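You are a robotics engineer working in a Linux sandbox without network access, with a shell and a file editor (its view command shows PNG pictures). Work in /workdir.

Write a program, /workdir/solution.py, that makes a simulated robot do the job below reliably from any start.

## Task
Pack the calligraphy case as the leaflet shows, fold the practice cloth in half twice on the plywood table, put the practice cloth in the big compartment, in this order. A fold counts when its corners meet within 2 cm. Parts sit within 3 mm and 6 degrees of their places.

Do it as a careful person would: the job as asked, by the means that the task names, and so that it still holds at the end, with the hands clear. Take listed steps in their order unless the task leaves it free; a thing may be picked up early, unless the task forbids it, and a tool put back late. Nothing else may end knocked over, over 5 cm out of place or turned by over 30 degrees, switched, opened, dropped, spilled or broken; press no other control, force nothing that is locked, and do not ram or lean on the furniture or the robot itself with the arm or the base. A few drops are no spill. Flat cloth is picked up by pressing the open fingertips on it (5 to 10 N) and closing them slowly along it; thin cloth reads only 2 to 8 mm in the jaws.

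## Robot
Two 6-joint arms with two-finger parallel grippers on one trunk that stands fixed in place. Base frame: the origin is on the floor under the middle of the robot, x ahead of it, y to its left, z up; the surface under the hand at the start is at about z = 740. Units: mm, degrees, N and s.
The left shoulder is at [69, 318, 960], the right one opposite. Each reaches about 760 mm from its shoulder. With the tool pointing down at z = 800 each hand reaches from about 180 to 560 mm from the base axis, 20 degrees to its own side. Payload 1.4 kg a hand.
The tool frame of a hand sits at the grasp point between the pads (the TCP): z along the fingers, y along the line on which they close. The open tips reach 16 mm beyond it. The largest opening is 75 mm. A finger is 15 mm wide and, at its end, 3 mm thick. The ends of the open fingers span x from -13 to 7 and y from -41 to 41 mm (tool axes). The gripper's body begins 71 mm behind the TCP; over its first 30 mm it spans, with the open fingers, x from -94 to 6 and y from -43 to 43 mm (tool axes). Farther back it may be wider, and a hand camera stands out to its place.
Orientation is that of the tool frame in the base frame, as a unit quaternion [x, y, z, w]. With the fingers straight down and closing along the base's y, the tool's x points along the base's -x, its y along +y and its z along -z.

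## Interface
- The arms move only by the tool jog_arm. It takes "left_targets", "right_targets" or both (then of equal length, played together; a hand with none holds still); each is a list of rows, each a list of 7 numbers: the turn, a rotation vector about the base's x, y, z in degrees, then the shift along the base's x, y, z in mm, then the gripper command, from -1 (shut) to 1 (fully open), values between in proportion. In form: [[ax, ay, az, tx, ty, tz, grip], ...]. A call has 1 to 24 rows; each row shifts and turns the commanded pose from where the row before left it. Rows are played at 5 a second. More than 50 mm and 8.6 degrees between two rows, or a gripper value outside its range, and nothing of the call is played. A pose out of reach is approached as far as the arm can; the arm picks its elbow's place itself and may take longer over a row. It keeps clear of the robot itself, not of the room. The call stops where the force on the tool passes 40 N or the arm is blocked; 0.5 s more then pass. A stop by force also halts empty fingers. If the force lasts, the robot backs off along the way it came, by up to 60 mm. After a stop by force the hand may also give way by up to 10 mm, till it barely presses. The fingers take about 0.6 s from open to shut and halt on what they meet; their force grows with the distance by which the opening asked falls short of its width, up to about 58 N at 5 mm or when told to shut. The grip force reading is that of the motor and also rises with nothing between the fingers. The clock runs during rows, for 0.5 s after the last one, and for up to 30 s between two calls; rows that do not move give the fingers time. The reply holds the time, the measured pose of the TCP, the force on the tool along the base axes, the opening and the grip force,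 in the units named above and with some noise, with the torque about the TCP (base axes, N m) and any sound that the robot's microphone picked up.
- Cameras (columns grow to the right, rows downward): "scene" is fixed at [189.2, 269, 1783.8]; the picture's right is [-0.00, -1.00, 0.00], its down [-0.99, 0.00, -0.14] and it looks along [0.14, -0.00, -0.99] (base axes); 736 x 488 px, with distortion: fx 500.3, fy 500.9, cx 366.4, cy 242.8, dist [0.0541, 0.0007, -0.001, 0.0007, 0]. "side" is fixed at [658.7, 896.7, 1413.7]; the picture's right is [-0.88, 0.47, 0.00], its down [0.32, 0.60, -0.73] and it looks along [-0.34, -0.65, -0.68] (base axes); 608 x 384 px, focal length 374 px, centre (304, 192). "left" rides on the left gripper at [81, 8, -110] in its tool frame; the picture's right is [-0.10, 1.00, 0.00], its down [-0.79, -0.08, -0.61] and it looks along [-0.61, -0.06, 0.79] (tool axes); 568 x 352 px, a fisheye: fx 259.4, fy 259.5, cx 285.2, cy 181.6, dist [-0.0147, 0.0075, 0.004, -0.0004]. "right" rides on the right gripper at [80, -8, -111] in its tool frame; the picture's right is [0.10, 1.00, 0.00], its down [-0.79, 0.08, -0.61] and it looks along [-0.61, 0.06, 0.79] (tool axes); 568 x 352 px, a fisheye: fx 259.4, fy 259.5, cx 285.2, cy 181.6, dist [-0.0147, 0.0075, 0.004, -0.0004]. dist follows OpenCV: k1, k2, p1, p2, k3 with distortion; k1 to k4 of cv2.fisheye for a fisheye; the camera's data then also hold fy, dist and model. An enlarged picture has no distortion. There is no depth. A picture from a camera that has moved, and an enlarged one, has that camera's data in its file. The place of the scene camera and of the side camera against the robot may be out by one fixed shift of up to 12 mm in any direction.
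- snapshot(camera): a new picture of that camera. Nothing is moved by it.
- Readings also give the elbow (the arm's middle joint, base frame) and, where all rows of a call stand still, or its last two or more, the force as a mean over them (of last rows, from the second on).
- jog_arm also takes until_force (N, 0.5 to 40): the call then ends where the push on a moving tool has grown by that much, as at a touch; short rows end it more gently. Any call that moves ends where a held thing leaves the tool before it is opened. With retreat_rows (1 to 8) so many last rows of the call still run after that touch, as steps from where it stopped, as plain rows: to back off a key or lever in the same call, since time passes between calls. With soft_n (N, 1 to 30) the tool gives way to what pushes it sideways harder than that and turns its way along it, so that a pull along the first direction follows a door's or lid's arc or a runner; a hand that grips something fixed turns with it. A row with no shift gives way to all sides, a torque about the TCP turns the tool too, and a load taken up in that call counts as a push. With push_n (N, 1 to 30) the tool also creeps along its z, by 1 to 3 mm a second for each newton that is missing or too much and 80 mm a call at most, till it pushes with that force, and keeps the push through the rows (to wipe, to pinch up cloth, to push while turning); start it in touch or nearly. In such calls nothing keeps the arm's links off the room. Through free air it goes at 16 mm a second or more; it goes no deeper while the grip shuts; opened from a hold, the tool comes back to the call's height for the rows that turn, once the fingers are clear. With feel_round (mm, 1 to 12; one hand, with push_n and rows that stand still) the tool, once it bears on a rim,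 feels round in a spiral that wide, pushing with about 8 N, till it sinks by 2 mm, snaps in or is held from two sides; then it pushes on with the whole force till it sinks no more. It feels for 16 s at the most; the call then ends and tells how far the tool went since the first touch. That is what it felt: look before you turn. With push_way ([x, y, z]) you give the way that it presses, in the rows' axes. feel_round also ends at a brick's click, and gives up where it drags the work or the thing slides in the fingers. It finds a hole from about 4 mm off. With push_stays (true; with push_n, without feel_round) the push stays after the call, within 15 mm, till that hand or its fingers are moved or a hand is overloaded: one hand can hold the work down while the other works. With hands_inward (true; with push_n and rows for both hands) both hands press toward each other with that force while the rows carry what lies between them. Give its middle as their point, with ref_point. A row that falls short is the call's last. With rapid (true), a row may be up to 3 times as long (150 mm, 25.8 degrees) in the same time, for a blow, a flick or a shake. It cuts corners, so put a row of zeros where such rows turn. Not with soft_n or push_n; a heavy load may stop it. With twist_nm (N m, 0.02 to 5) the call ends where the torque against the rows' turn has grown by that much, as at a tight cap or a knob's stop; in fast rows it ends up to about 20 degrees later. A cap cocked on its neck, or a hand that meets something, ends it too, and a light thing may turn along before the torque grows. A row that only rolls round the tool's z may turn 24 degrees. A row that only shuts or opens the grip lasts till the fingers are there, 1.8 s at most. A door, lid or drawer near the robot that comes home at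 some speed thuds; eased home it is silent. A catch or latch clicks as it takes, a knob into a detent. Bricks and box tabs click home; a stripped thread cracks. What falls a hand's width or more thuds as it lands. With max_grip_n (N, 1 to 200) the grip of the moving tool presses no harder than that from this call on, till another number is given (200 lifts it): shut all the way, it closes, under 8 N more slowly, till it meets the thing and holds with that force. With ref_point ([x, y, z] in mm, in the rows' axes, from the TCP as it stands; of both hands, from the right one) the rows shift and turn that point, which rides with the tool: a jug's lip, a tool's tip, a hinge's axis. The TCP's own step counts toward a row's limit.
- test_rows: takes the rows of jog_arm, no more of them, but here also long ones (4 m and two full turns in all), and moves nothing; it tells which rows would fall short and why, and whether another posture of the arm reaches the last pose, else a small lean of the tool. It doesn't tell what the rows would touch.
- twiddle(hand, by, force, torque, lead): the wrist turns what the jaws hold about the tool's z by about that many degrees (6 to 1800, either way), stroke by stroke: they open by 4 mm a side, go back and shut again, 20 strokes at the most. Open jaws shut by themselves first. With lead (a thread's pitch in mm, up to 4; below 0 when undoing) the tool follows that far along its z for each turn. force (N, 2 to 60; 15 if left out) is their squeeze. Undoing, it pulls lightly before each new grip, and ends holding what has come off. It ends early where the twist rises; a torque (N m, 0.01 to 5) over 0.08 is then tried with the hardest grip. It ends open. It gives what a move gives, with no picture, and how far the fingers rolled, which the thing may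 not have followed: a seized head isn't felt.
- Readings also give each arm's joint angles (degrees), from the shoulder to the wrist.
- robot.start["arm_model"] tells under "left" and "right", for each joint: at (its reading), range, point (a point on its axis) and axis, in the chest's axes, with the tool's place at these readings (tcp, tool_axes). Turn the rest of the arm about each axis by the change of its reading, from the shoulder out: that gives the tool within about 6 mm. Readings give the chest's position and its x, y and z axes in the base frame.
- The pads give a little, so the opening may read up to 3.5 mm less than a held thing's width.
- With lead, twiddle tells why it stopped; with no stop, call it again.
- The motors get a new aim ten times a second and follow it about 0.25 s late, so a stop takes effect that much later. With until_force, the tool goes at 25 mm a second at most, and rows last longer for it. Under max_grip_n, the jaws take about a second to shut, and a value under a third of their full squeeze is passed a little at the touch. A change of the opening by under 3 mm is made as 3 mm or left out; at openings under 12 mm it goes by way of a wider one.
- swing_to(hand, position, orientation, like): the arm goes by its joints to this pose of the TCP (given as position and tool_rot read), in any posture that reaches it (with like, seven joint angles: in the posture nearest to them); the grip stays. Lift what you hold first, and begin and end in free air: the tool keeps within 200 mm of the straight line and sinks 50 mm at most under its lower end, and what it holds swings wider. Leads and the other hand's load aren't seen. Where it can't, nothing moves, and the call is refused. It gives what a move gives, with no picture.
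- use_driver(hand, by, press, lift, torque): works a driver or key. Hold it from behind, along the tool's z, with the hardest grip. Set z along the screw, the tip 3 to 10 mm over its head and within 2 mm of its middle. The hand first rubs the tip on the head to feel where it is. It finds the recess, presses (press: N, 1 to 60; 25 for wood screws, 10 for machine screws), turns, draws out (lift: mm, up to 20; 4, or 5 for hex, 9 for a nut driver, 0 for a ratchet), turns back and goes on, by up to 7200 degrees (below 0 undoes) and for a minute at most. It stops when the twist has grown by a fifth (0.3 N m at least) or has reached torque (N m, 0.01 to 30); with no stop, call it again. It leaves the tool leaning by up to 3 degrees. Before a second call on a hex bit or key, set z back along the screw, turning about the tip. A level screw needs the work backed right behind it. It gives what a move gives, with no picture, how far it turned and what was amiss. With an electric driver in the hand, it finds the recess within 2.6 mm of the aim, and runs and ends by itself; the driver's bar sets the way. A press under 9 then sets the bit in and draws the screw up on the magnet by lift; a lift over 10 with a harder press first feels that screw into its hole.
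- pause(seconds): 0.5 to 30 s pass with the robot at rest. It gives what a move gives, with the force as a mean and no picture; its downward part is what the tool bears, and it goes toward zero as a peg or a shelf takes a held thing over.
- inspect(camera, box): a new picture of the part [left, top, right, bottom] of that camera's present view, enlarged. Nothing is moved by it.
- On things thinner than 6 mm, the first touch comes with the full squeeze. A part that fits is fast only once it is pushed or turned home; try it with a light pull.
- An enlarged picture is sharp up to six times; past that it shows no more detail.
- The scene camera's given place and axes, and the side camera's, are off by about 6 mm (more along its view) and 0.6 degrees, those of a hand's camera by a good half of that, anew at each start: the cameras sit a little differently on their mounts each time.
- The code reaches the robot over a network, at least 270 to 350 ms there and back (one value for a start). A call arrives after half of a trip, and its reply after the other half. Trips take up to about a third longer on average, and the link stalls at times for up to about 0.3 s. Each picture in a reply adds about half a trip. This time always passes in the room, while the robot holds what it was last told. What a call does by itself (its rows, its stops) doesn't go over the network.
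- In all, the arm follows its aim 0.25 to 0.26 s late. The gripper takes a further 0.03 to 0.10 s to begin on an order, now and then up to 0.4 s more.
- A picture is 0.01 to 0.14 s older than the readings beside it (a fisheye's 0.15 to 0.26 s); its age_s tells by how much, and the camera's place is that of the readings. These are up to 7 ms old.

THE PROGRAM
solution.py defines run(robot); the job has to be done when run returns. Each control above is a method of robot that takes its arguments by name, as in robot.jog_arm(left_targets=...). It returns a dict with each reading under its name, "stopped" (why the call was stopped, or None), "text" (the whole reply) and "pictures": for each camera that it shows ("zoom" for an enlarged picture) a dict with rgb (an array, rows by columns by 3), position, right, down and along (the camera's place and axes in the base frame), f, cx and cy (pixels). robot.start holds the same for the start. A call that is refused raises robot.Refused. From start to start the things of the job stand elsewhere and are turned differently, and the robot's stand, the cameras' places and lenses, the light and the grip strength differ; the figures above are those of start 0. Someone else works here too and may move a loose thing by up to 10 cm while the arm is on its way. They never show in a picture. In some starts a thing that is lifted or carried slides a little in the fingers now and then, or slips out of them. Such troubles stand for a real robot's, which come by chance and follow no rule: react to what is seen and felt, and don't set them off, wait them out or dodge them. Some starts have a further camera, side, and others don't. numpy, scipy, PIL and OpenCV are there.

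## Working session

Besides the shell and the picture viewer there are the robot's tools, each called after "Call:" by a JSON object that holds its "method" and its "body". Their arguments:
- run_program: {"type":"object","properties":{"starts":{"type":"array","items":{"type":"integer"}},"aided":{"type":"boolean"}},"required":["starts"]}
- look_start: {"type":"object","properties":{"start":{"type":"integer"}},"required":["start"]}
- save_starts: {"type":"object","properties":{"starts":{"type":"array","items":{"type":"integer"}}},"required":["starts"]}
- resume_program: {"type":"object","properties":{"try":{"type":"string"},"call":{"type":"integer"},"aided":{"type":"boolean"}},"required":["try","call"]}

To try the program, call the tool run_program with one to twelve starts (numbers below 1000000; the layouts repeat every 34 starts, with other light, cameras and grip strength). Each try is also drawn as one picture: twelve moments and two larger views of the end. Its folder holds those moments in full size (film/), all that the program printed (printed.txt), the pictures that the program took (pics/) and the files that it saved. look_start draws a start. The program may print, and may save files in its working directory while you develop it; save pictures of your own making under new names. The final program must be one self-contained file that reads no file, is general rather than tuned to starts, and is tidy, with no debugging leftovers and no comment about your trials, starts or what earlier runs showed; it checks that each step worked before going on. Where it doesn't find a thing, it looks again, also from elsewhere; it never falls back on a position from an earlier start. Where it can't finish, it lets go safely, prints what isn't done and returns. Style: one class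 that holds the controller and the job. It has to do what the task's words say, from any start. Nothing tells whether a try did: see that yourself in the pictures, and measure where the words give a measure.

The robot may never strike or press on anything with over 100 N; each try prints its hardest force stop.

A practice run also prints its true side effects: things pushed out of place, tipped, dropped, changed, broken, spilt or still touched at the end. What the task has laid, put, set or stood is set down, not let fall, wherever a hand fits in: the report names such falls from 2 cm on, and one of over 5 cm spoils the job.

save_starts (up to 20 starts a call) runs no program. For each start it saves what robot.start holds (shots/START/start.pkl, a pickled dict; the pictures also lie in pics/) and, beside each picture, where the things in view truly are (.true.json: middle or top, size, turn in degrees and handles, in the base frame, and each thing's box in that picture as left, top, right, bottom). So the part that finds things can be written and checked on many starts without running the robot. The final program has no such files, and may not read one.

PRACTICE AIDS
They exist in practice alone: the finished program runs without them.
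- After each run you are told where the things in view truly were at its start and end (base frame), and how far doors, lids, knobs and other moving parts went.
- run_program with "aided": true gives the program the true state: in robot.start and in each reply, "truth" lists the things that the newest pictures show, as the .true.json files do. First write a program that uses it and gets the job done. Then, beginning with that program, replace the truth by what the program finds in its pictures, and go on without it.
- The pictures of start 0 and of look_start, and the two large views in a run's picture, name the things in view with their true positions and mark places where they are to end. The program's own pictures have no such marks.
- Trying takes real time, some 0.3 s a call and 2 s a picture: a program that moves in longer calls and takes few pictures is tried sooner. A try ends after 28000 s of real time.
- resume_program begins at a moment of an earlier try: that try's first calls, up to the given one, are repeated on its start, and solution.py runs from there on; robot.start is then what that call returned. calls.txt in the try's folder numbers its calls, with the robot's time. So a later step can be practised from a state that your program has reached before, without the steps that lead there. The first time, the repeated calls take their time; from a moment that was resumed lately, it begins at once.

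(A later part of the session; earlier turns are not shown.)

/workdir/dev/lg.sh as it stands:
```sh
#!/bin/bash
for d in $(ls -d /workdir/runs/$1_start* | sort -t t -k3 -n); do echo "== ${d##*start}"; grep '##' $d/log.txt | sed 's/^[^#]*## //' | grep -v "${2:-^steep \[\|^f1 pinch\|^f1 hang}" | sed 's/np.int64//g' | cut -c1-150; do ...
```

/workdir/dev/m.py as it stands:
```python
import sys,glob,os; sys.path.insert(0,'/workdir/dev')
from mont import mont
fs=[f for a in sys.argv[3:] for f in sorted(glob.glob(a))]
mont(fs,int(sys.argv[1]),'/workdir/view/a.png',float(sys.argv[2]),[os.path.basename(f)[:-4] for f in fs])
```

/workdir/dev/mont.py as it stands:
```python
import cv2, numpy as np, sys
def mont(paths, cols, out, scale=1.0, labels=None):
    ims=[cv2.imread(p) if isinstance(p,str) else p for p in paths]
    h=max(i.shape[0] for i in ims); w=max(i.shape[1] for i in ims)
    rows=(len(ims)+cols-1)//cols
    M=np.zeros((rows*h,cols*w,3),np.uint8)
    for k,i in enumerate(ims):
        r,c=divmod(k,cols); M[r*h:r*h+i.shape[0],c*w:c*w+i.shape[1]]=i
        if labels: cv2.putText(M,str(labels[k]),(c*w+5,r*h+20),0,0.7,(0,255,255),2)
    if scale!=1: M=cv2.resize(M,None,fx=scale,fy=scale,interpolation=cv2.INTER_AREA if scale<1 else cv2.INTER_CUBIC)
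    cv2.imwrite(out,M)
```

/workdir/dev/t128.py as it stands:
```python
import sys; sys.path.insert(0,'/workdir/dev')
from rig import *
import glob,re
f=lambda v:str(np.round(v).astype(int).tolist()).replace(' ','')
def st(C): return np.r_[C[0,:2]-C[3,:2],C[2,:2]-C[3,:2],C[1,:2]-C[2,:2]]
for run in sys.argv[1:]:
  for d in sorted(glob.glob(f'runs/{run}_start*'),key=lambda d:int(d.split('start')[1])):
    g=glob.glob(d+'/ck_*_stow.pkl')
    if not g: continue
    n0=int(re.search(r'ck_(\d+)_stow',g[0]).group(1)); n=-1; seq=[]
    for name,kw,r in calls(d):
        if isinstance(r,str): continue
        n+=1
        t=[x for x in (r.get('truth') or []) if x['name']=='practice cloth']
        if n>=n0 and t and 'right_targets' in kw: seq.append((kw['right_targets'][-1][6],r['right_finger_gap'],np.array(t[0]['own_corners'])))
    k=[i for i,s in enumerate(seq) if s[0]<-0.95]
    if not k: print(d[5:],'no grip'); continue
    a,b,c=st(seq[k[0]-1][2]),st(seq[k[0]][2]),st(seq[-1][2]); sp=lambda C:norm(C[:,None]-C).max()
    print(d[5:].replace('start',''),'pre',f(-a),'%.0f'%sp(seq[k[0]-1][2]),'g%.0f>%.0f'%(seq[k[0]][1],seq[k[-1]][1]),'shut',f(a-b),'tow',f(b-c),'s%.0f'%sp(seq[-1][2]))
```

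Call:
{"method": "run_program", "body": {"starts": [17,51,85,43,77,105,37,41,42,81,130,61], "aided": true}}

```text
start 17: the program ran to its end; ended at 246 s after 112 calls; force stops 0; side effects: none; picture: runs/058_start17/film.png
truly, at the start (base frame, mm): beige writing brush middle [363.0, 478.0, 764.0], turned -90.0 degrees; brass paperweight middle [217.0, 557.0, 756.0], turned 1.0 degrees; brown writing brush middle [363.0, 438.0, 764.0], turned -90.0 degrees; brass paperweight middle [444.0, 543.0, 758.0], turned -52.0 degrees; ink stone middle [251.0, 355.0, 760.0], turned -90.0 degrees; black ink bottle middle [436.0, 393.0, 782.0], turned -90.0 degrees; stone seal middle [583.0, 363.0, 750.0], turned -168.0 degrees; seal paste pot middle [505.0, 297.0, 758.0], turned 97.0 degrees; ink stone cover middle [358.0, 355.0, 757.0], turned -90.0 degrees; paste pot cover middle [498.0, 417.0, 763.0], turned -90.0 degrees; practice cloth middle [364.0, 119.0, 741.0], its own corners [[190.0, 264.0, 741.0], [187.0, -10.0, 741.0], [530.0, -18.0, 741.0], [533.0, 255.0, 741.0]], 100% lying open; plywood table top [548.0, 105.0, 740.0], turned 90.0 degrees; big compartment top [348.0, -145.0, 744.0], turned -90.0 degrees; calligraphy parts board middle [363.0, 425.0, 750.0], turned -90.0 degrees; calligraphy case middle [348.0, -240.0, 753.0], turned -90.0 degrees; calligraphy leaflet middle [648.0, 43.0, 873.0], turned -94.0 degrees
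truly, at the end (base frame, mm): beige writing brush middle [363.0, 478.0, 764.0], turned -90.0 degrees; brass paperweight middle [217.0, 557.0, 756.0], turned 1.0 degrees; brown writing brush middle [363.0, 438.0, 764.0], turned -90.0 degrees; brass paperweight middle [444.0, 543.0, 758.0], turned -52.0 degrees; ink stone middle [251.0, 355.0, 760.0], turned -90.0 degrees; black ink bottle middle [436.0, 393.0, 782.0], turned -90.0 degrees; stone seal middle [583.0, 363.0, 750.0], turned -168.0 degrees; seal paste pot middle [505.0, 297.0, 758.0], turned 97.0 degrees; ink stone cover middle [358.0, 355.0, 757.0], turned -90.0 degrees; paste pot cover middle [498.0, 417.0, 763.0], turned -90.0 degrees; practice cloth middle [342.0, -147.0, 749.0], its own corners [[250.0, -86.0, 749.0], [262.0, -88.0, 745.0], [260.0, -87.0, 747.0], [263.0, -78.0, 748.0]], 27% lying open; plywood table top [548.0, 105.0, 740.0], turned 90.0 degrees; big compartment top [348.0, -145.0, 744.0], turned -90.0 degrees; blue letter tile middle [388.0, -589.0, 780.0], turned -90.0 degrees; letter rail middle [321.0, -652.0, 759.0], turned -90.0 degrees; orange letter tile middle [388.0, -631.0, 780.0], turned -90.0 degrees
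[  0     0] ## V 22.0

start 51: the program ran to its end; ended at 260 s after 118 calls; force stops 0; side effects: none; picture: runs/058_start51/film.png
truly, at the start (base frame, mm): beige writing brush middle [363.0, 478.0, 764.0], turned -90.0 degrees; brass paperweight middle [217.0, 557.0, 756.0], turned 1.0 degrees; brown writing brush middle [363.0, 438.0, 764.0], turned -90.0 degrees; brass paperweight middle [444.0, 543.0, 758.0], turned -52.0 degrees; ink stone middle [251.0, 355.0, 760.0], turned -90.0 degrees; black ink bottle middle [436.0, 393.0, 782.0], turned -90.0 degrees; stone seal middle [583.0, 363.0, 750.0], turned -168.0 degrees; seal paste pot middle [505.0, 297.0, 758.0], turned 97.0 degrees; ink stone cover middle [358.0, 355.0, 757.0], turned -90.0 degrees; paste pot cover middle [498.0, 417.0, 763.0], turned -90.0 degrees; practice cloth middle [364.0, 119.0, 741.0], its own corners [[190.0, 264.0, 741.0], [187.0, -10.0, 741.0], [530.0, -18.0, 741.0], [533.0, 255.0, 741.0]], 100% lying open; plywood table top [548.0, 105.0, 740.0], turned 90.0 degrees; big compartment top [348.0, -145.0, 744.0], turned -90.0 degrees; calligraphy parts board middle [363.0, 425.0, 750.0], turned -90.0 degrees; calligraphy case middle [348.0, -240.0, 753.0], turned -90.0 degrees; calligraphy leaflet middle [648.0, 43.0, 873.0], turned -94.0 degrees
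truly, at the end (base frame, mm): beige writing brush middle [363.0, 478.0, 764.0], turned -90.0 degrees; brass paperweight middle [217.0, 557.0, 756.0], turned 1.0 degrees; brown writing brush middle [363.0, 438.0, 764.0], turned -90.0 degrees; brass paperweight middle [444.0, 543.0, 758.0], turned -52.0 degrees; ink stone middle [251.0, 355.0, 760.0], turned -90.0 degrees; black ink bottle middle [436.0, 393.0, 782.0], turned -90.0 degrees; stone seal middle [583.0, 363.0, 750.0], turned -168.0 degrees; seal paste pot middle [505.0, 297.0, 758.0], turned 97.0 degrees; ink stone cover middle [358.0, 355.0, 757.0], turned -90.0 degrees; paste pot cover middle [498.0, 417.0, 763.0], turned -90.0 degrees; practice cloth middle [350.0, -139.0, 749.0], its own corners [[265.0, -69.0, 750.0], [270.0, -80.0, 745.0], [269.0, -79.0, 747.0], [277.0, -63.0, 747.0]], 27% lying open; plywood table top [548.0, 105.0, 740.0], turned 90.0 degrees; big compartment top [348.0, -145.0, 744.0], turned -90.0 degrees; blue letter tile middle [388.0, -589.0, 780.0], turned -90.0 degrees; letter rail middle [321.0, -652.0, 759.0], turned -90.0 degrees; orange letter tile middle [388.0, -631.0, 780.0], turned -90.0 degrees
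[  0     0] ## V 30.0

start 85: the program ran to its end; ended at 250 s after 119 calls; force stops 0; side effects: none; picture: runs/058_start85/film.png
truly, at the start (base frame, mm): beige writing brush middle [363.0, 478.0, 764.0], turned -90.0 degrees; brass paperweight middle [217.0, 557.0, 756.0], turned 1.0 degrees; brown writing brush middle [363.0, 438.0, 764.0], turned -90.0 degrees; brass paperweight middle [444.0, 543.0, 758.0], turned -52.0 degrees; ink stone middle [251.0, 355.0, 760.0], turned -90.0 degrees; black ink bottle middle [436.0, 393.0, 782.0], turned -90.0 degrees; stone seal middle [583.0, 363.0, 750.0], turned -168.0 degrees; seal paste pot middle [505.0, 297.0, 758.0], turned 97.0 degrees; ink stone cover middle [358.0, 355.0, 757.0], turned -90.0 degrees; paste pot cover middle [498.0, 417.0, 763.0], turned -90.0 degrees; practice cloth middle [364.0, 119.0, 741.0], its own corners [[190.0, 264.0, 741.0], [187.0, -10.0, 741.0], [530.0, -18.0, 741.0], [533.0, 255.0, 741.0]], 100% lying open; plywood table top [548.0, 105.0, 740.0], turned 90.0 degrees; big compartment top [348.0, -145.0, 744.0], turned -90.0 degrees; calligraphy parts board middle [363.0, 425.0, 750.0], turned -90.0 degrees; calligraphy case middle [348.0, -240.0, 753.0], turned -90.0 degrees; calligraphy leaflet middle [648.0, 43.0, 873.0], turned -94.0 degrees
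truly, at the end (base frame, mm): beige writing brush middle [363.0, 478.0, 764.0], turned -90.0 degrees; brass paperweight middle [217.0, 557.0, 756.0], turned 1.0 degrees; brown writing brush middle [363.0, 438.0, 764.0], turned -90.0 degrees; brass paperweight middle [444.0, 543.0, 758.0], turned -52.0 degrees; ink stone middle [251.0, 355.0, 760.0], turned -90.0 degrees; black ink bottle middle [436.0, 393.0, 782.0], turned -90.0 degrees; stone seal middle [583.0, 363.0, 750.0], turned -168.0 degrees; seal paste pot middle [505.0, 297.0, 758.0], turned 97.0 degrees; ink stone cover middle [358.0, 355.0, 757.0], turned -90.0 degrees; paste pot cover middle [498.0, 417.0, 763.0], turned -90.0 degrees; practice cloth middle [345.0, -142.0, 749.0], its own corners [[255.0, -77.0, 749.0], [269.0, -78.0, 745.0], [269.0, -74.0, 746.0], [268.0, -73.0, 748.0]], 27% lying open; plywood table top [548.0, 105.0, 740.0], turned 90.0 degrees; big compartment top [348.0, -145.0, 744.0], turned -90.0 degrees; blue letter tile middle [388.0, -589.0, 780.0], turned -90.0 degrees; letter rail middle [321.0, -652.0, 759.0], turned -90.0 degrees; orange letter tile middle [388.0, -631.0, 780.0], turned -90.0 degrees
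[  0     0] ## V 14.0

start 43: the program ran to its end; ended at 251 s after 120 calls; force stops 0; side effects: none; picture: runs/058_start43/film.png
truly, at the start (base frame, mm): beige writing brush middle [363.0, 428.0, 764.0], turned -90.0 degrees; brass paperweight middle [225.0, 402.0, 758.0], turned -7.0 degrees; brown writing brush middle [363.0, 388.0, 764.0], turned -90.0 degrees; brass paperweight middle [457.0, 497.0, 758.0], turned -165.0 degrees; ink stone middle [220.0, 279.0, 760.0], turned 148.0 degrees; black ink bottle middle [436.0, 343.0, 782.0], turned -90.0 degrees; stone seal middle [519.0, 240.0, 768.0], turned -171.0 degrees; seal paste pot middle [539.0, 435.0, 757.0], turned -144.0 degrees; ink stone cover middle [358.0, 305.0, 757.0], turned -90.0 degrees; paste pot cover middle [339.0, 525.0, 754.0], turned 172.0 degrees; practice cloth middle [364.0, 70.0, 741.0], its own corners [[190.0, 214.0, 741.0], [187.0, -60.0, 741.0], [530.0, -68.0, 741.0], [533.0, 205.0, 741.0]], 100% lying open; plywood table top [548.0, 55.0, 740.0], turned 90.0 degrees; big compartment top [348.0, -195.0, 744.0], turned -90.0 degrees; calligraphy parts board middle [363.0, 375.0, 750.0], turned -90.0 degrees; calligraphy case middle [348.0, -290.0, 753.0], turned -90.0 degrees; calligraphy leaflet middle [658.0, 52.0, 873.0], turned -88.0 degrees
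truly, at the end (base frame, mm): beige writing brush middle [363.0, 428.0, 764.0], turned -90.0 degrees; brass paperweight middle [225.0, 402.0, 758.0], turned -7.0 degrees; brown writing brush middle [363.0, 388.0, 764.0], turned -90.0 degrees; brass paperweight middle [457.0, 497.0, 758.0], turned -165.0 degrees; ink stone middle [220.0, 279.0, 760.0], turned 148.0 degrees; black ink bottle middle [436.0, 343.0, 782.0], turned -90.0 degrees; stone seal middle [519.0, 240.0, 768.0], turned -171.0 degrees; seal paste pot middle [539.0, 435.0, 757.0], turned -144.0 degrees; ink stone cover middle [358.0, 305.0, 757.0], turned -90.0 degrees; paste pot cover middle [339.0, 525.0, 754.0], turned 172.0 degrees; practice cloth middle [344.0, -194.0, 749.0], its own corners [[253.0, -130.0, 749.0], [263.0, -137.0, 745.0], [261.0, -135.0, 747.0], [266.0, -124.0, 748.0]], 26% lying open; plywood table top [548.0, 55.0, 740.0], turned 90.0 degrees; big compartment top [348.0, -195.0, 744.0], turned -90.0 degrees; blue letter tile middle [388.0, -639.0, 780.0], turned -90.0 degrees; letter rail middle [321.0, -702.0, 759.0], turned -90.0 degrees; orange letter tile middle [388.0, -681.0, 780.0], turned -90.0 degrees
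[  0     0] ## V 22.0

start 77: the program ran to its end; ended at 251 s after 117 calls; force stops 0; side effects: none; picture: runs/058_start77/film.png
truly, at the start (base frame, mm): beige writing brush middle [363.0, 428.0, 764.0], turned -90.0 degrees; brass paperweight middle [225.0, 402.0, 758.0], turned -7.0 degrees; brown writing brush middle [363.0, 388.0, 764.0], turned -90.0 degrees; brass paperweight middle [457.0, 497.0, 758.0], turned -165.0 degrees; ink stone middle [220.0, 279.0, 760.0], turned 148.0 degrees; black ink bottle middle [436.0, 343.0, 782.0], turned -90.0 degrees; stone seal middle [519.0, 240.0, 768.0], turned -171.0 degrees; seal paste pot middle [539.0, 435.0, 757.0], turned -144.0 degrees; ink stone cover middle [358.0, 305.0, 757.0], turned -90.0 degrees; paste pot cover middle [339.0, 525.0, 754.0], turned 172.0 degrees; practice cloth middle [364.0, 69.0, 741.0], its own corners [[190.0, 214.0, 741.0], [187.0, -60.0, 741.0], [530.0, -68.0, 741.0], [533.0, 205.0, 741.0]], 100% lying open; plywood table top [548.0, 55.0, 740.0], turned 90.0 degrees; big compartment top [348.0, -195.0, 744.0], turned -90.0 degrees; calligraphy parts board middle [363.0, 375.0, 750.0], turned -90.0 degrees; calligraphy leaflet middle [658.0, 52.0, 873.0], turned -88.0 degrees; calligraphy case middle [348.0, -290.0, 753.0], turned -90.0 degrees
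truly, at the end (base frame, mm): beige writing brush middle [363.0, 428.0, 764.0], turned -90.0 degrees; brass paperweight middle [225.0, 402.0, 758.0], turned -7.0 degrees; brown writing brush middle [363.0, 388.0, 764.0], turned -90.0 degrees; brass paperweight middle [457.0, 497.0, 758.0], turned -165.0 degrees; ink stone middle [220.0, 279.0, 760.0], turned 148.0 degrees; black ink bottle middle [436.0, 343.0, 782.0], turned -90.0 degrees; stone seal middle [519.0, 240.0, 768.0], turned -171.0 degrees; seal paste pot middle [539.0, 435.0, 757.0], turned -144.0 degrees; ink stone cover middle [358.0, 305.0, 757.0], turned -90.0 degrees; paste pot cover middle [339.0, 525.0, 754.0], turned 172.0 degrees; practice cloth middle [347.0, -191.0, 749.0], its own corners [[257.0, -123.0, 750.0], [268.0, -131.0, 745.0], [268.0, -130.0, 747.0], [271.0, -117.0, 748.0]], 28% lying open; plywood table top [548.0, 55.0, 740.0], turned 90.0 degrees; big compartment top [348.0, -195.0, 744.0], turned -90.0 degrees; blue letter tile middle [388.0, -639.0, 780.0], turned -90.0 degrees; orange letter tile middle [388.0, -681.0, 780.0], turned -90.0 degrees; letter rail middle [321.0, -702.0, 759.0], turned -90.0 degrees
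[  0     0] ## V 30.0

start 105: the program ran to its end; ended at 277 s after 130 calls; force stops 0; side effects: none; picture: runs/058_start105/film.png
truly, at the start (base frame, mm): beige writing brush middle [413.0, 528.0, 764.0], turned -90.0 degrees; brass paperweight middle [498.0, 610.0, 749.0], turned -85.0 degrees; brown writing brush middle [413.0, 488.0, 764.0], turned -90.0 degrees; brass paperweight middle [529.0, 567.0, 758.0], turned -81.0 degrees; ink stone middle [238.0, 375.0, 758.0], turned -5.0 degrees; black ink bottle middle [486.0, 443.0, 782.0], turned -90.0 degrees; stone seal middle [558.0, 520.0, 777.0], turned 13.0 degrees; seal paste pot middle [512.0, 383.0, 760.0], turned 121.0 degrees; ink stone cover middle [408.0, 405.0, 757.0], turned -90.0 degrees; paste pot cover middle [548.0, 467.0, 763.0], turned -90.0 degrees; practice cloth middle [414.0, 169.0, 741.0], its own corners [[240.0, 314.0, 741.0], [237.0, 40.0, 741.0], [580.0, 32.0, 741.0], [583.0, 305.0, 741.0]], 100% lying open; plywood table top [598.0, 155.0, 740.0], turned 90.0 degrees; big compartment top [398.0, -95.0, 744.0], turned -90.0 degrees; calligraphy parts board middle [413.0, 475.0, 750.0], turned -90.0 degrees; calligraphy case middle [398.0, -190.0, 753.0], turned -90.0 degrees
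truly, at the end (base frame, mm): beige writing brush middle [413.0, 528.0, 764.0], turned -90.0 degrees; brass paperweight middle [498.0, 610.0, 749.0], turned -85.0 degrees; brown writing brush middle [413.0, 488.0, 764.0], turned -90.0 degrees; brass paperweight middle [529.0, 567.0, 758.0], turned -81.0 degrees; ink stone middle [238.0, 375.0, 758.0], turned -5.0 degrees; black ink bottle middle [486.0, 443.0, 782.0], turned -90.0 degrees; stone seal middle [558.0, 520.0, 777.0], turned 13.0 degrees; seal paste pot middle [512.0, 383.0, 760.0], turned 121.0 degrees; ink stone cover middle [408.0, 405.0, 757.0], turned -90.0 degrees; paste pot cover middle [548.0, 467.0, 763.0], turned -90.0 degrees; practice cloth middle [394.0, -88.0, 749.0], its own corners [[304.0, -22.0, 749.0], [312.0, -31.0, 745.0], [313.0, -30.0, 746.0], [316.0, -18.0, 748.0]], 27% lying open; plywood table top [598.0, 155.0, 740.0], turned 90.0 degrees; big compartment top [398.0, -95.0, 744.0], turned -90.0 degrees; letter rail middle [371.0, -602.0, 759.0], turned -90.0 degrees; blue letter tile middle [438.0, -539.0, 780.0], turned -90.0 degrees; orange letter tile middle [438.0, -581.0, 780.0], turned -90.0 degrees
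[  0     0] ## V 22.0

start 37: the program ran to its end; ended at 270 s after 129 calls; force stops 0; side effects: none; picture: runs/058_start37/film.png
truly, at the start (base frame, mm): beige writing brush middle [413.0, 528.0, 764.0], turned -90.0 degrees; brass paperweight middle [498.0, 610.0, 749.0], turned -85.0 degrees; brown writing brush middle [413.0, 488.0, 764.0], turned -90.0 degrees; brass paperweight middle [529.0, 567.0, 758.0], turned -81.0 degrees; ink stone middle [238.0, 375.0, 758.0], turned -5.0 degrees; black ink bottle middle [486.0, 443.0, 782.0], turned -90.0 degrees; stone seal middle [558.0, 520.0, 777.0], turned 13.0 degrees; seal paste pot middle [512.0, 383.0, 760.0], turned 121.0 degrees; ink stone cover middle [408.0, 405.0, 757.0], turned -90.0 degrees; paste pot cover middle [548.0, 467.0, 763.0], turned -90.0 degrees; practice cloth middle [414.0, 170.0, 741.0], its own corners [[240.0, 314.0, 741.0], [237.0, 40.0, 741.0], [580.0, 32.0, 741.0], [583.0, 305.0, 741.0]], 100% lying open; plywood table top [598.0, 155.0, 740.0], turned 90.0 degrees; big compartment top [398.0, -95.0, 744.0], turned -90.0 degrees; calligraphy parts board middle [413.0, 475.0, 750.0], turned -90.0 degrees; calligraphy case middle [398.0, -190.0, 753.0], turned -90.0 degrees
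truly, at the end (base frame, mm): beige writing brush middle [413.0, 528.0, 764.0], turned -90.0 degrees; brass paperweight middle [498.0, 610.0, 749.0], turned -85.0 degrees; brown writing brush middle [413.0, 488.0, 764.0], turned -90.0 degrees; brass paperweight middle [529.0, 567.0, 758.0], turned -81.0 degrees; ink stone middle [238.0, 375.0, 758.0], turned -5.0 degrees; black ink bottle middle [486.0, 443.0, 782.0], turned -90.0 degrees; stone seal middle [558.0, 520.0, 777.0], turned 13.0 degrees; seal paste pot middle [512.0, 383.0, 760.0], turned 121.0 degrees; ink stone cover middle [408.0, 405.0, 757.0], turned -90.0 degrees; paste pot cover middle [548.0, 467.0, 763.0], turned -90.0 degrees; practice cloth middle [391.0, -92.0, 749.0], its own corners [[297.0, -32.0, 749.0], [312.0, -31.0, 745.0], [311.0, -31.0, 747.0], [310.0, -27.0, 748.0]], 27% lying open; plywood table top [598.0, 155.0, 740.0], turned 90.0 degrees; big compartment top [398.0, -95.0, 744.0], turned -90.0 degrees; letter rail middle [371.0, -602.0, 759.0], turned -90.0 degrees; blue letter tile middle [438.0, -539.0, 780.0], turned -90.0 degrees; orange letter tile middle [438.0, -581.0, 780.0], turned -90.0 degrees
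[  0     0] ## V 22.0

start 41: the program ran to its end; ended at 219 s after 108 calls; force stops 0; side effects: none; picture: runs/058_start41/film.png
truly, at the start (base frame, mm): beige writing brush middle [363.0, 628.0, 764.0], turned -90.0 degrees; brass paperweight middle [305.0, 709.0, 755.0], turned -52.0 degrees; brown writing brush middle [363.0, 588.0, 764.0], turned -90.0 degrees; brass paperweight middle [456.0, 691.0, 758.0], turned 75.0 degrees; ink stone middle [218.0, 499.0, 760.0], turned -15.0 degrees; black ink bottle middle [436.0, 543.0, 782.0], turned -90.0 degrees; stone seal middle [288.0, 439.0, 768.0], turned -169.0 degrees; seal paste pot middle [496.0, 491.0, 760.0], turned -90.0 degrees; ink stone cover middle [358.0, 505.0, 757.0], turned -90.0 degrees; paste pot cover middle [498.0, 567.0, 763.0], turned -90.0 degrees; practice cloth middle [365.0, 269.0, 741.0], its own corners [[190.0, 412.0, 741.0], [190.0, 139.0, 741.0], [531.0, 132.0, 744.0], [533.0, 405.0, 741.0]], 100% lying open; plywood table top [548.0, 255.0, 740.0], turned 90.0 degrees; big compartment top [348.0, 5.0, 744.0], turned -90.0 degrees; calligraphy case middle [348.0, -90.0, 753.0], turned -90.0 degrees; calligraphy parts board middle [363.0, 575.0, 750.0], turned -90.0 degrees; calligraphy leaflet middle [622.0, 135.0, 873.0], turned -100.0 degrees
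truly, at the end (base frame, mm): beige writing brush middle [363.0, 628.0, 764.0], turned -90.0 degrees; brass paperweight middle [305.0, 709.0, 755.0], turned -52.0 degrees; brown writing brush middle [363.0, 588.0, 764.0], turned -90.0 degrees; brass paperweight middle [456.0, 691.0, 758.0], turned 75.0 degrees; ink stone middle [218.0, 499.0, 760.0], turned -15.0 degrees; black ink bottle middle [436.0, 543.0, 782.0], turned -90.0 degrees; stone seal middle [288.0, 439.0, 768.0], turned -169.0 degrees; seal paste pot middle [496.0, 491.0, 760.0], turned -90.0 degrees; ink stone cover middle [358.0, 505.0, 757.0], turned -90.0 degrees; paste pot cover middle [498.0, 567.0, 763.0], turned -90.0 degrees; practice cloth middle [402.0, 301.0, 746.0], its own corners [[317.0, 371.0, 741.0], [344.0, 342.0, 741.0], [323.0, 363.0, 741.0], [320.0, 361.0, 742.0]], 27% lying open; plywood table top [548.0, 255.0, 740.0], turned 90.0 degrees; big compartment top [348.0, 5.0, 744.0], turned -90.0 degrees; letter rail middle [321.0, -502.0, 759.0], turned -90.0 degrees; red letter tile middle [388.0, -523.0, 780.0], turned -90.0 degrees; orange letter tile middle [388.0, -481.0, 780.0], turned -90.0 degrees
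[  0     0] ## V 30.0
FAILED RuntimeError('the right hand cannot reach the folded cloth')

start 42: the program ran to its end; ended at 284 s after 132 calls; force stops 0; side effects: none; picture: runs/058_start42/film.png
truly, at the start (base frame, mm): beige writing brush middle [416.0, 511.0, 764.0], turned -91.0 degrees; brass paperweight middle [309.0, 628.0, 749.0], turned -150.0 degrees; brown writing brush middle [415.0, 471.0, 764.0], turned -91.0 degrees; brass paperweight middle [468.0, 607.0, 748.0], turned 84.0 degrees; ink stone middle [241.0, 368.0, 758.0], turned 178.0 degrees; black ink bottle middle [488.0, 426.0, 782.0], turned -90.0 degrees; stone seal middle [301.0, 382.0, 777.0], turned 105.0 degrees; seal paste pot middle [561.0, 360.0, 760.0], turned -113.0 degrees; ink stone cover middle [410.0, 388.0, 757.0], turned -90.0 degrees; paste pot cover middle [257.0, 462.0, 763.0], turned -46.0 degrees; practice cloth middle [414.0, 169.0, 741.0], its own corners [[240.0, 314.0, 741.0], [237.0, 40.0, 741.0], [580.0, 32.0, 741.0], [583.0, 305.0, 741.0]], 100% lying open; plywood table top [598.0, 155.0, 740.0], turned 90.0 degrees; big compartment top [398.0, -95.0, 744.0], turned -90.0 degrees; calligraphy parts board middle [415.0, 458.0, 750.0], turned -90.0 degrees; calligraphy case middle [398.0, -190.0, 753.0], turned -90.0 degrees
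truly, at the end (base frame, mm): beige writing brush middle [416.0, 511.0, 764.0], turned -91.0 degrees; brass paperweight middle [309.0, 628.0, 749.0], turned -150.0 degrees; brown writing brush middle [415.0, 471.0, 764.0], turned -91.0 degrees; brass paperweight middle [468.0, 607.0, 748.0], turned 84.0 degrees; ink stone middle [241.0, 368.0, 758.0], turned 178.0 degrees; black ink bottle middle [488.0, 426.0, 782.0], turned -91.0 degrees; stone seal middle [299.0, 385.0, 777.0], turned 103.0 degrees; seal paste pot middle [561.0, 360.0, 760.0], turned -114.0 degrees; ink stone cover middle [410.0, 389.0, 757.0], turned -91.0 degrees; paste pot cover middle [257.0, 462.0, 763.0], turned -46.0 degrees; practice cloth middle [392.0, -87.0, 748.0], its own corners [[298.0, -24.0, 748.0], [319.0, -23.0, 745.0], [316.0, -21.0, 747.0], [308.0, -23.0, 747.0]], 28% lying open; plywood table top [598.0, 155.0, 740.0], turned 90.0 degrees; big compartment top [398.0, -95.0, 744.0], turned -90.0 degrees; letter rail middle [371.0, -602.0, 759.0], turned -90.0 degrees; blue letter tile middle [438.0, -539.0, 780.0], turned -90.0 degrees; orange letter tile middle [438.0, -581.0, 780.0], turned -90.0 degrees
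[  0     0] ## V 22.0

start 81: the program ran to its end; ended at 264 s after 121 calls; force stops 0; side effects: none; picture: runs/058_start81/film.png
truly, at the start (base frame, mm): beige writing brush middle [411.0, 567.0, 764.0], turned -91.0 degrees; brass paperweight middle [252.0, 634.0, 758.0], turned -110.0 degrees; brown writing brush middle [411.0, 527.0, 764.0], turned -91.0 degrees; brass paperweight middle [453.0, 649.0, 756.0], turned -2.0 degrees; ink stone middle [297.0, 446.0, 760.0], turned -91.0 degrees; black ink bottle middle [522.0, 686.0, 756.0], turned 1.0 degrees; stone seal middle [288.0, 383.0, 768.0], turned 176.0 degrees; seal paste pot middle [564.0, 438.0, 760.0], turned -158.0 degrees; ink stone cover middle [404.0, 445.0, 757.0], turned -91.0 degrees; paste pot cover middle [545.0, 504.0, 763.0], turned -91.0 degrees; practice cloth middle [414.0, 219.0, 741.0], its own corners [[240.0, 364.0, 741.0], [237.0, 90.0, 741.0], [580.0, 82.0, 741.0], [583.0, 355.0, 741.0]], 100% lying open; plywood table top [598.0, 205.0, 740.0], turned 90.0 degrees; big compartment top [398.0, -45.0, 744.0], turned -90.0 degrees; calligraphy case middle [398.0, -140.0, 753.0], turned -90.0 degrees; calligraphy parts board middle [410.0, 515.0, 750.0], turned -91.0 degrees
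truly, at the end (base frame, mm): beige writing brush middle [411.0, 567.0, 764.0], turned -91.0 degrees; brass paperweight middle [252.0, 634.0, 758.0], turned -110.0 degrees; brown writing brush middle [411.0, 527.0, 764.0], turned -91.0 degrees; brass paperweight middle [453.0, 649.0, 756.0], turned -2.0 degrees; ink stone middle [297.0, 446.0, 760.0], turned -91.0 degrees; black ink bottle middle [522.0, 686.0, 756.0], turned 1.0 degrees; stone seal middle [288.0, 383.0, 768.0], turned 176.0 degrees; seal paste pot middle [564.0, 438.0, 760.0], turned -158.0 degrees; ink stone cover middle [404.0, 445.0, 757.0], turned -91.0 degrees; paste pot cover middle [545.0, 504.0, 763.0], turned -91.0 degrees; practice cloth middle [395.0, -41.0, 749.0], its own corners [[306.0, 23.0, 750.0], [315.0, 17.0, 745.0], [314.0, 21.0, 747.0], [317.0, 29.0, 748.0]], 27% lying open; plywood table top [598.0, 205.0, 740.0], turned 90.0 degrees; big compartment top [398.0, -45.0, 744.0], turned -90.0 degrees; letter rail middle [371.0, -552.0, 759.0], turned -90.0 degrees; orange letter tile middle [438.0, -531.0, 780.0], turned -90.0 degrees; blue letter tile middle [438.0, -489.0, 780.0], turned -90.0 degrees
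[  0     0] ## V 30.0

start 130: the program ran to its end; ended at 259 s after 123 calls; force stops 0; side effects: none; picture: runs/058_start130/film.png
truly, at the start (base frame, mm): beige writing brush middle [363.0, 478.0, 764.0], turned -90.0 degrees; brass paperweight middle [225.0, 569.0, 754.0], turned 58.0 degrees; brown writing brush middle [363.0, 438.0, 764.0], turned -90.0 degrees; brass paperweight middle [401.0, 564.0, 755.0], turned -30.0 degrees; ink stone middle [218.0, 324.0, 760.0], turned -111.0 degrees; black ink bottle middle [332.0, 604.0, 756.0], turned 176.0 degrees; stone seal middle [352.0, 288.0, 768.0], turned 156.0 degrees; seal paste pot middle [455.0, 315.0, 760.0], turned 109.0 degrees; ink stone cover middle [535.0, 493.0, 756.0], turned -102.0 degrees; paste pot cover middle [498.0, 417.0, 763.0], turned -90.0 degrees; practice cloth middle [364.0, 119.0, 741.0], its own corners [[190.0, 264.0, 741.0], [187.0, -10.0, 741.0], [530.0, -18.0, 741.0], [533.0, 255.0, 741.0]], 100% lying open; plywood table top [548.0, 105.0, 740.0], turned 90.0 degrees; big compartment top [348.0, -145.0, 744.0], turned -90.0 degrees; calligraphy parts board middle [363.0, 425.0, 750.0], turned -90.0 degrees; calligraphy case middle [348.0, -240.0, 753.0], turned -90.0 degrees; calligraphy leaflet middle [658.0, -14.0, 873.0], turned -86.0 degrees
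truly, at the end (base frame, mm): beige writing brush middle [363.0, 478.0, 764.0], turned -90.0 degrees; brass paperweight middle [225.0, 569.0, 754.0], turned 58.0 degrees; brown writing brush middle [363.0, 438.0, 764.0], turned -90.0 degrees; brass paperweight middle [401.0, 564.0, 755.0], turned -30.0 degrees; ink stone middle [218.0, 324.0, 760.0], turned -111.0 degrees; black ink bottle middle [332.0, 604.0, 756.0], turned 176.0 degrees; stone seal middle [352.0, 288.0, 768.0], turned 156.0 degrees; seal paste pot middle [455.0, 315.0, 760.0], turned 109.0 degrees; ink stone cover middle [535.0, 493.0, 756.0], turned -102.0 degrees; paste pot cover middle [498.0, 417.0, 763.0], turned -90.0 degrees; practice cloth middle [346.0, -143.0, 749.0], its own corners [[249.0, -90.0, 749.0], [265.0, -89.0, 745.0], [264.0, -86.0, 747.0], [259.0, -84.0, 748.0]], 28% lying open; plywood table top [548.0, 105.0, 740.0], turned 90.0 degrees; big compartment top [348.0, -145.0, 744.0], turned -90.0 degrees; blue letter tile middle [388.0, -589.0, 780.0], turned -90.0 degrees; letter rail middle [321.0, -652.0, 759.0], turned -90.0 degrees; orange letter tile middle [388.0, -631.0, 780.0], turned -90.0 degrees
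[  0     0] ## V 22.0

start 61: the program ran to its end; ended at 270 s after 116 calls; force stops 0; side effects: none; picture: runs/058_start61/film.png
truly, at the start (base frame, mm): beige writing brush middle [413.0, 528.0, 764.0], turned -90.0 degrees; brass paperweight middle [301.0, 617.0, 754.0], turned 60.0 degrees; brown writing brush middle [413.0, 488.0, 764.0], turned -90.0 degrees; brass paperweight middle [427.0, 614.0, 749.0], turned -99.0 degrees; ink stone middle [269.0, 385.0, 760.0], turned -180.0 degrees; black ink bottle middle [514.0, 624.0, 773.0], turned 153.0 degrees; stone seal middle [322.0, 402.0, 777.0], turned -134.0 degrees; seal paste pot middle [546.0, 391.0, 760.0], turned -90.0 degrees; ink stone cover middle [398.0, 382.0, 757.0], turned 161.0 degrees; paste pot cover middle [548.0, 467.0, 763.0], turned -90.0 degrees; practice cloth middle [414.0, 170.0, 741.0], its own corners [[240.0, 314.0, 741.0], [237.0, 40.0, 741.0], [580.0, 32.0, 741.0], [583.0, 305.0, 741.0]], 100% lying open; plywood table top [598.0, 155.0, 740.0], turned 90.0 degrees; big compartment top [398.0, -95.0, 744.0], turned -90.0 degrees; calligraphy parts board middle [413.0, 475.0, 750.0], turned -90.0 degrees; calligraphy case middle [398.0, -190.0, 753.0], turned -90.0 degrees
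truly, at the end (base frame, mm): beige writing brush middle [413.0, 528.0, 764.0], turned -90.0 degrees; brass paperweight middle [301.0, 617.0, 754.0], turned 60.0 degrees; brown writing brush middle [413.0, 488.0, 764.0], turned -90.0 degrees; brass paperweight middle [427.0, 614.0, 749.0], turned -99.0 degrees; ink stone middle [269.0, 385.0, 760.0], turned -180.0 degrees; black ink bottle middle [514.0, 624.0, 773.0], turned 153.0 degrees; stone seal middle [322.0, 403.0, 777.0], turned -131.0 degrees; seal paste pot middle [546.0, 391.0, 760.0], turned -90.0 degrees; ink stone cover middle [398.0, 382.0, 757.0], turned 161.0 degrees; paste pot cover middle [548.0, 467.0, 763.0], turned -90.0 degrees; practice cloth middle [397.0, -91.0, 749.0], its own corners [[302.0, -33.0, 749.0], [317.0, -32.0, 745.0], [316.0, -30.0, 747.0], [316.0, -25.0, 748.0]], 28% lying open; plywood table top [598.0, 155.0, 740.0], turned 90.0 degrees; big compartment top [398.0, -95.0, 744.0], turned -90.0 degrees; letter rail middle [371.0, -602.0, 759.0], turned -90.0 degrees; blue letter tile middle [438.0, -539.0, 780.0], turned -90.0 degrees; calligraphy parts board middle [413.0, 475.0, 750.0], turned -90.0 degrees
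[  0     0] ## V 14.0
```

```bash
cd /workdir && python dev/t128.py 058; python dev/t132.py 058; dev/lg.sh 058 '^V\|^P\|^C\|^sc\|^f1' | paste -sd' ' | sed 's/== /\n/g'; tail -12 runs/058_start41/log.txt
```

```text
058_17 pre [8,1,5,12,-2,1] 13 g4>4 shut [0,0,0,0,-1,0] tow [5,7,-2,-3,1,0] s15
058_37 pre [5,-4,-2,4,-1,-1] 11 g4>3 shut [1,0,0,0,0,0] tow [7,9,1,0,0,1] s16
058_start41 no grip
058_42 pre [6,-3,-9,-5,-2,2] 17 g3>3 shut [0,0,0,-1,-1,1] tow [4,4,1,4,0,-1] s21
058_43 pre [7,-1,7,15,-2,1] 17 g3>3 shut [1,1,-1,1,1,0] tow [5,6,-1,-5,-1,1] s14
058_51 pre [5,0,11,28,-2,1] 30 g3>3 shut [2,2,0,-1,0,0] tow [5,4,-3,-11,1,0] s18
058_61 pre [6,-4,0,5,-1,3] 15 g4>3 shut [0,0,0,0,0,0] tow [8,12,0,0,0,-1] s16
058_77 pre [12,7,8,21,1,2] 25 g3>3 shut [0,-1,-1,1,0,-1] tow [2,0,-4,-9,-1,0] s15
058_81 pre [3,-1,5,12,-2,4] 17 g3>3 shut [0,0,-1,-1,1,0] tow [8,7,-1,-3,0,0] s13
058_85 pre [9,-1,-1,0,1,4] 11 g3>3 shut [0,-1,0,-1,-1,0] tow [4,6,0,2,0,0] s15
058_105 pre [6,-6,5,18,2,1] 25 g5>4 shut [1,4,0,0,-1,1] tow [5,6,-2,-6,0,-1] s14
058_130 pre [6,1,-4,5,0,3] 13 g3>3 shut [0,0,-1,0,0,0] tow [4,5,0,-3,-1,0] s17
058_17 tilt [-10,-10,-21] roll [-3,24,22] f1 [5,1] end [6,-1] [5,12]
058_37 tilt [-10,-15,-13] roll [-1,35,42] f1 [9,-1] end [5,-5] [0,4]
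058_41 tilt [-6,-6,-25] roll [-2,9,31] f1 [5,4] end [3,-12] [-3,-1]
058_42 tilt [-9,0,-14] roll [-1,34,42] f1 [5,2] end [5,-3] [-9,-4]
058_43 tilt [-11,-11,-10] roll [-5,27,30] f1 [7,1] end [6,-3] [8,16]
058_51 tilt [-11,-10,-23] roll [-3,19,21] f1 [6,2] end [5,-1] [14,27]
058_61 tilt [-10,-5,-6] roll [1,22,43] f1 [3,3] end [5,-5] [1,6]
058_77 tilt [-12,-11,-20] roll [-4,31,40] f1 [7,2] end [5,-2] [8,22]
058_81 tilt [-5,-5,-26] roll [-1,20,47] f1 [3,5] end [1,-2] [6,12]
058_85 tilt [-11,-10,-3] roll [-2,24,22] f1 [1,4] end [4,-7] [-2,-1]
058_105 tilt [-11,-11,-13] roll [-1,35,42] f1 [9,2] end [3,-7] [7,17]
058_130 tilt [10,0,-39] roll [2,24,34] f1 [6,3] end [5,0] [-4,3]
6 [-5.23 -0.06 -0.27 -0.17  0.16  0.04] 1.4 2.3
8 [ 5.99  0.    0.05  0.01  0.11 -0.11] 1.0 1.4
9 [-10.76  -0.16   0.23  -0.24   0.3   -0.13] 2.4 3.3

17 o [[8,1],[5,12],[3,13]]s13 
37 o [[5,-4],[-2,4],[-3,3]]s11 
41 
42 o [[6,-3],[-9,-5],[-11,-3]]s17 
43 o [[7,-1],[7,15],[5,16]]s17 
51 o [[5,0],[11,28],[9,29]]s30 
61 o [[6,-4],[0,5],[-1,8]]s15 
77 o [[12,7],[8,21],[9,23]]s25 
81 o [[3,-1],[5,12],[3,16]]s17 
85 o [[9,-1],[-1,0],[0,4]]s11 
105 o [[6,-6],[5,18],[7,19]]s25 
130 o [[6,1],[-4,5],[-4,8]]s13
[108   217] ## C [176,139] [406,299] -2 [[3,-10],[-3,-2],[-24,19]]s40
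[108   217] Traceback (most recent call last):
  File "/workdir/dev/cl.py", line 47, in guard
    try: work(j)
         ~~~~^^^
  File "/workdir/dev/lab31.py", line 35, in work
    def work(j): j.setup(); j.fold(); checkpoint(j,'stow'); j.stow()
                                                            ~~~~~~^^
  File "/workdir/dev/main.py", line 2454, in stow
    raise RuntimeError('the right hand cannot reach the folded cloth')
RuntimeError: the right hand cannot reach the folded cloth
```

```bash
cd /workdir && grep '##' runs/057_start41/log.txt | cut -c1-150; echo; grep '##' runs/058_start41/log.txt | cut -c1-150; cat dev/lg.sh; python dev/m.py 3 0.6 'runs/058_start41/x0*_cloth.png' 'runs/058_start51/x0*_cloth.png'
```

```text
[ 39    56] ## C [353,279] [369,270] -1 
[ 67   101] ## P 2 x-2.0g22 x1.0g20 True
[ 76   128] ## f1 [0,5] [-1,4]
[ 90   177] ## C [178,134] [366,177] 0 [[12,-2],[3,2],[2,7]]s14
[102   207] ## C [180,138] [362,300] -3 [[13,-1],[4,3],[3,7]]s13
[102   207] ## ang [[0,0,0,0,0],[0,0,0,0,0]]
[109   223] ## o [[13,-1],[4,3],[3,7]]s13
[113   230] ## sc 2.7 [[13,2],[3,3],[2,7]]s13
[123   253] ## C [183,143] [354,6] 0 [[14,4],[2,3],[1,6]]s15

[ 39    56] ## C [353,279] [369,270] -1 
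[ 73   108] ## P 3 x-1.5g23 x2.5g22 True
[ 82   139] ## f1 [5,4] [-27,15]
[ 96   186] ## C [175,141] [410,185] -5 [[3,-12],[-3,-1],[-27,22]]s46
[108   217] ## C [176,139] [406,299] -2 [[3,-10],[-3,-2],[-24,19]]s40
#!/bin/bash
for d in $(ls -d /workdir/runs/$1_start* | sort -t t -k3 -n); do echo "== ${d##*start}"; grep '##' $d/log.txt | sed 's/^[^#]*## //' | grep -v "${2:-^steep \[\|^f1 pinch\|^f1 hang}" | sed 's/np.int64//g' | cut -c1-150; done
```

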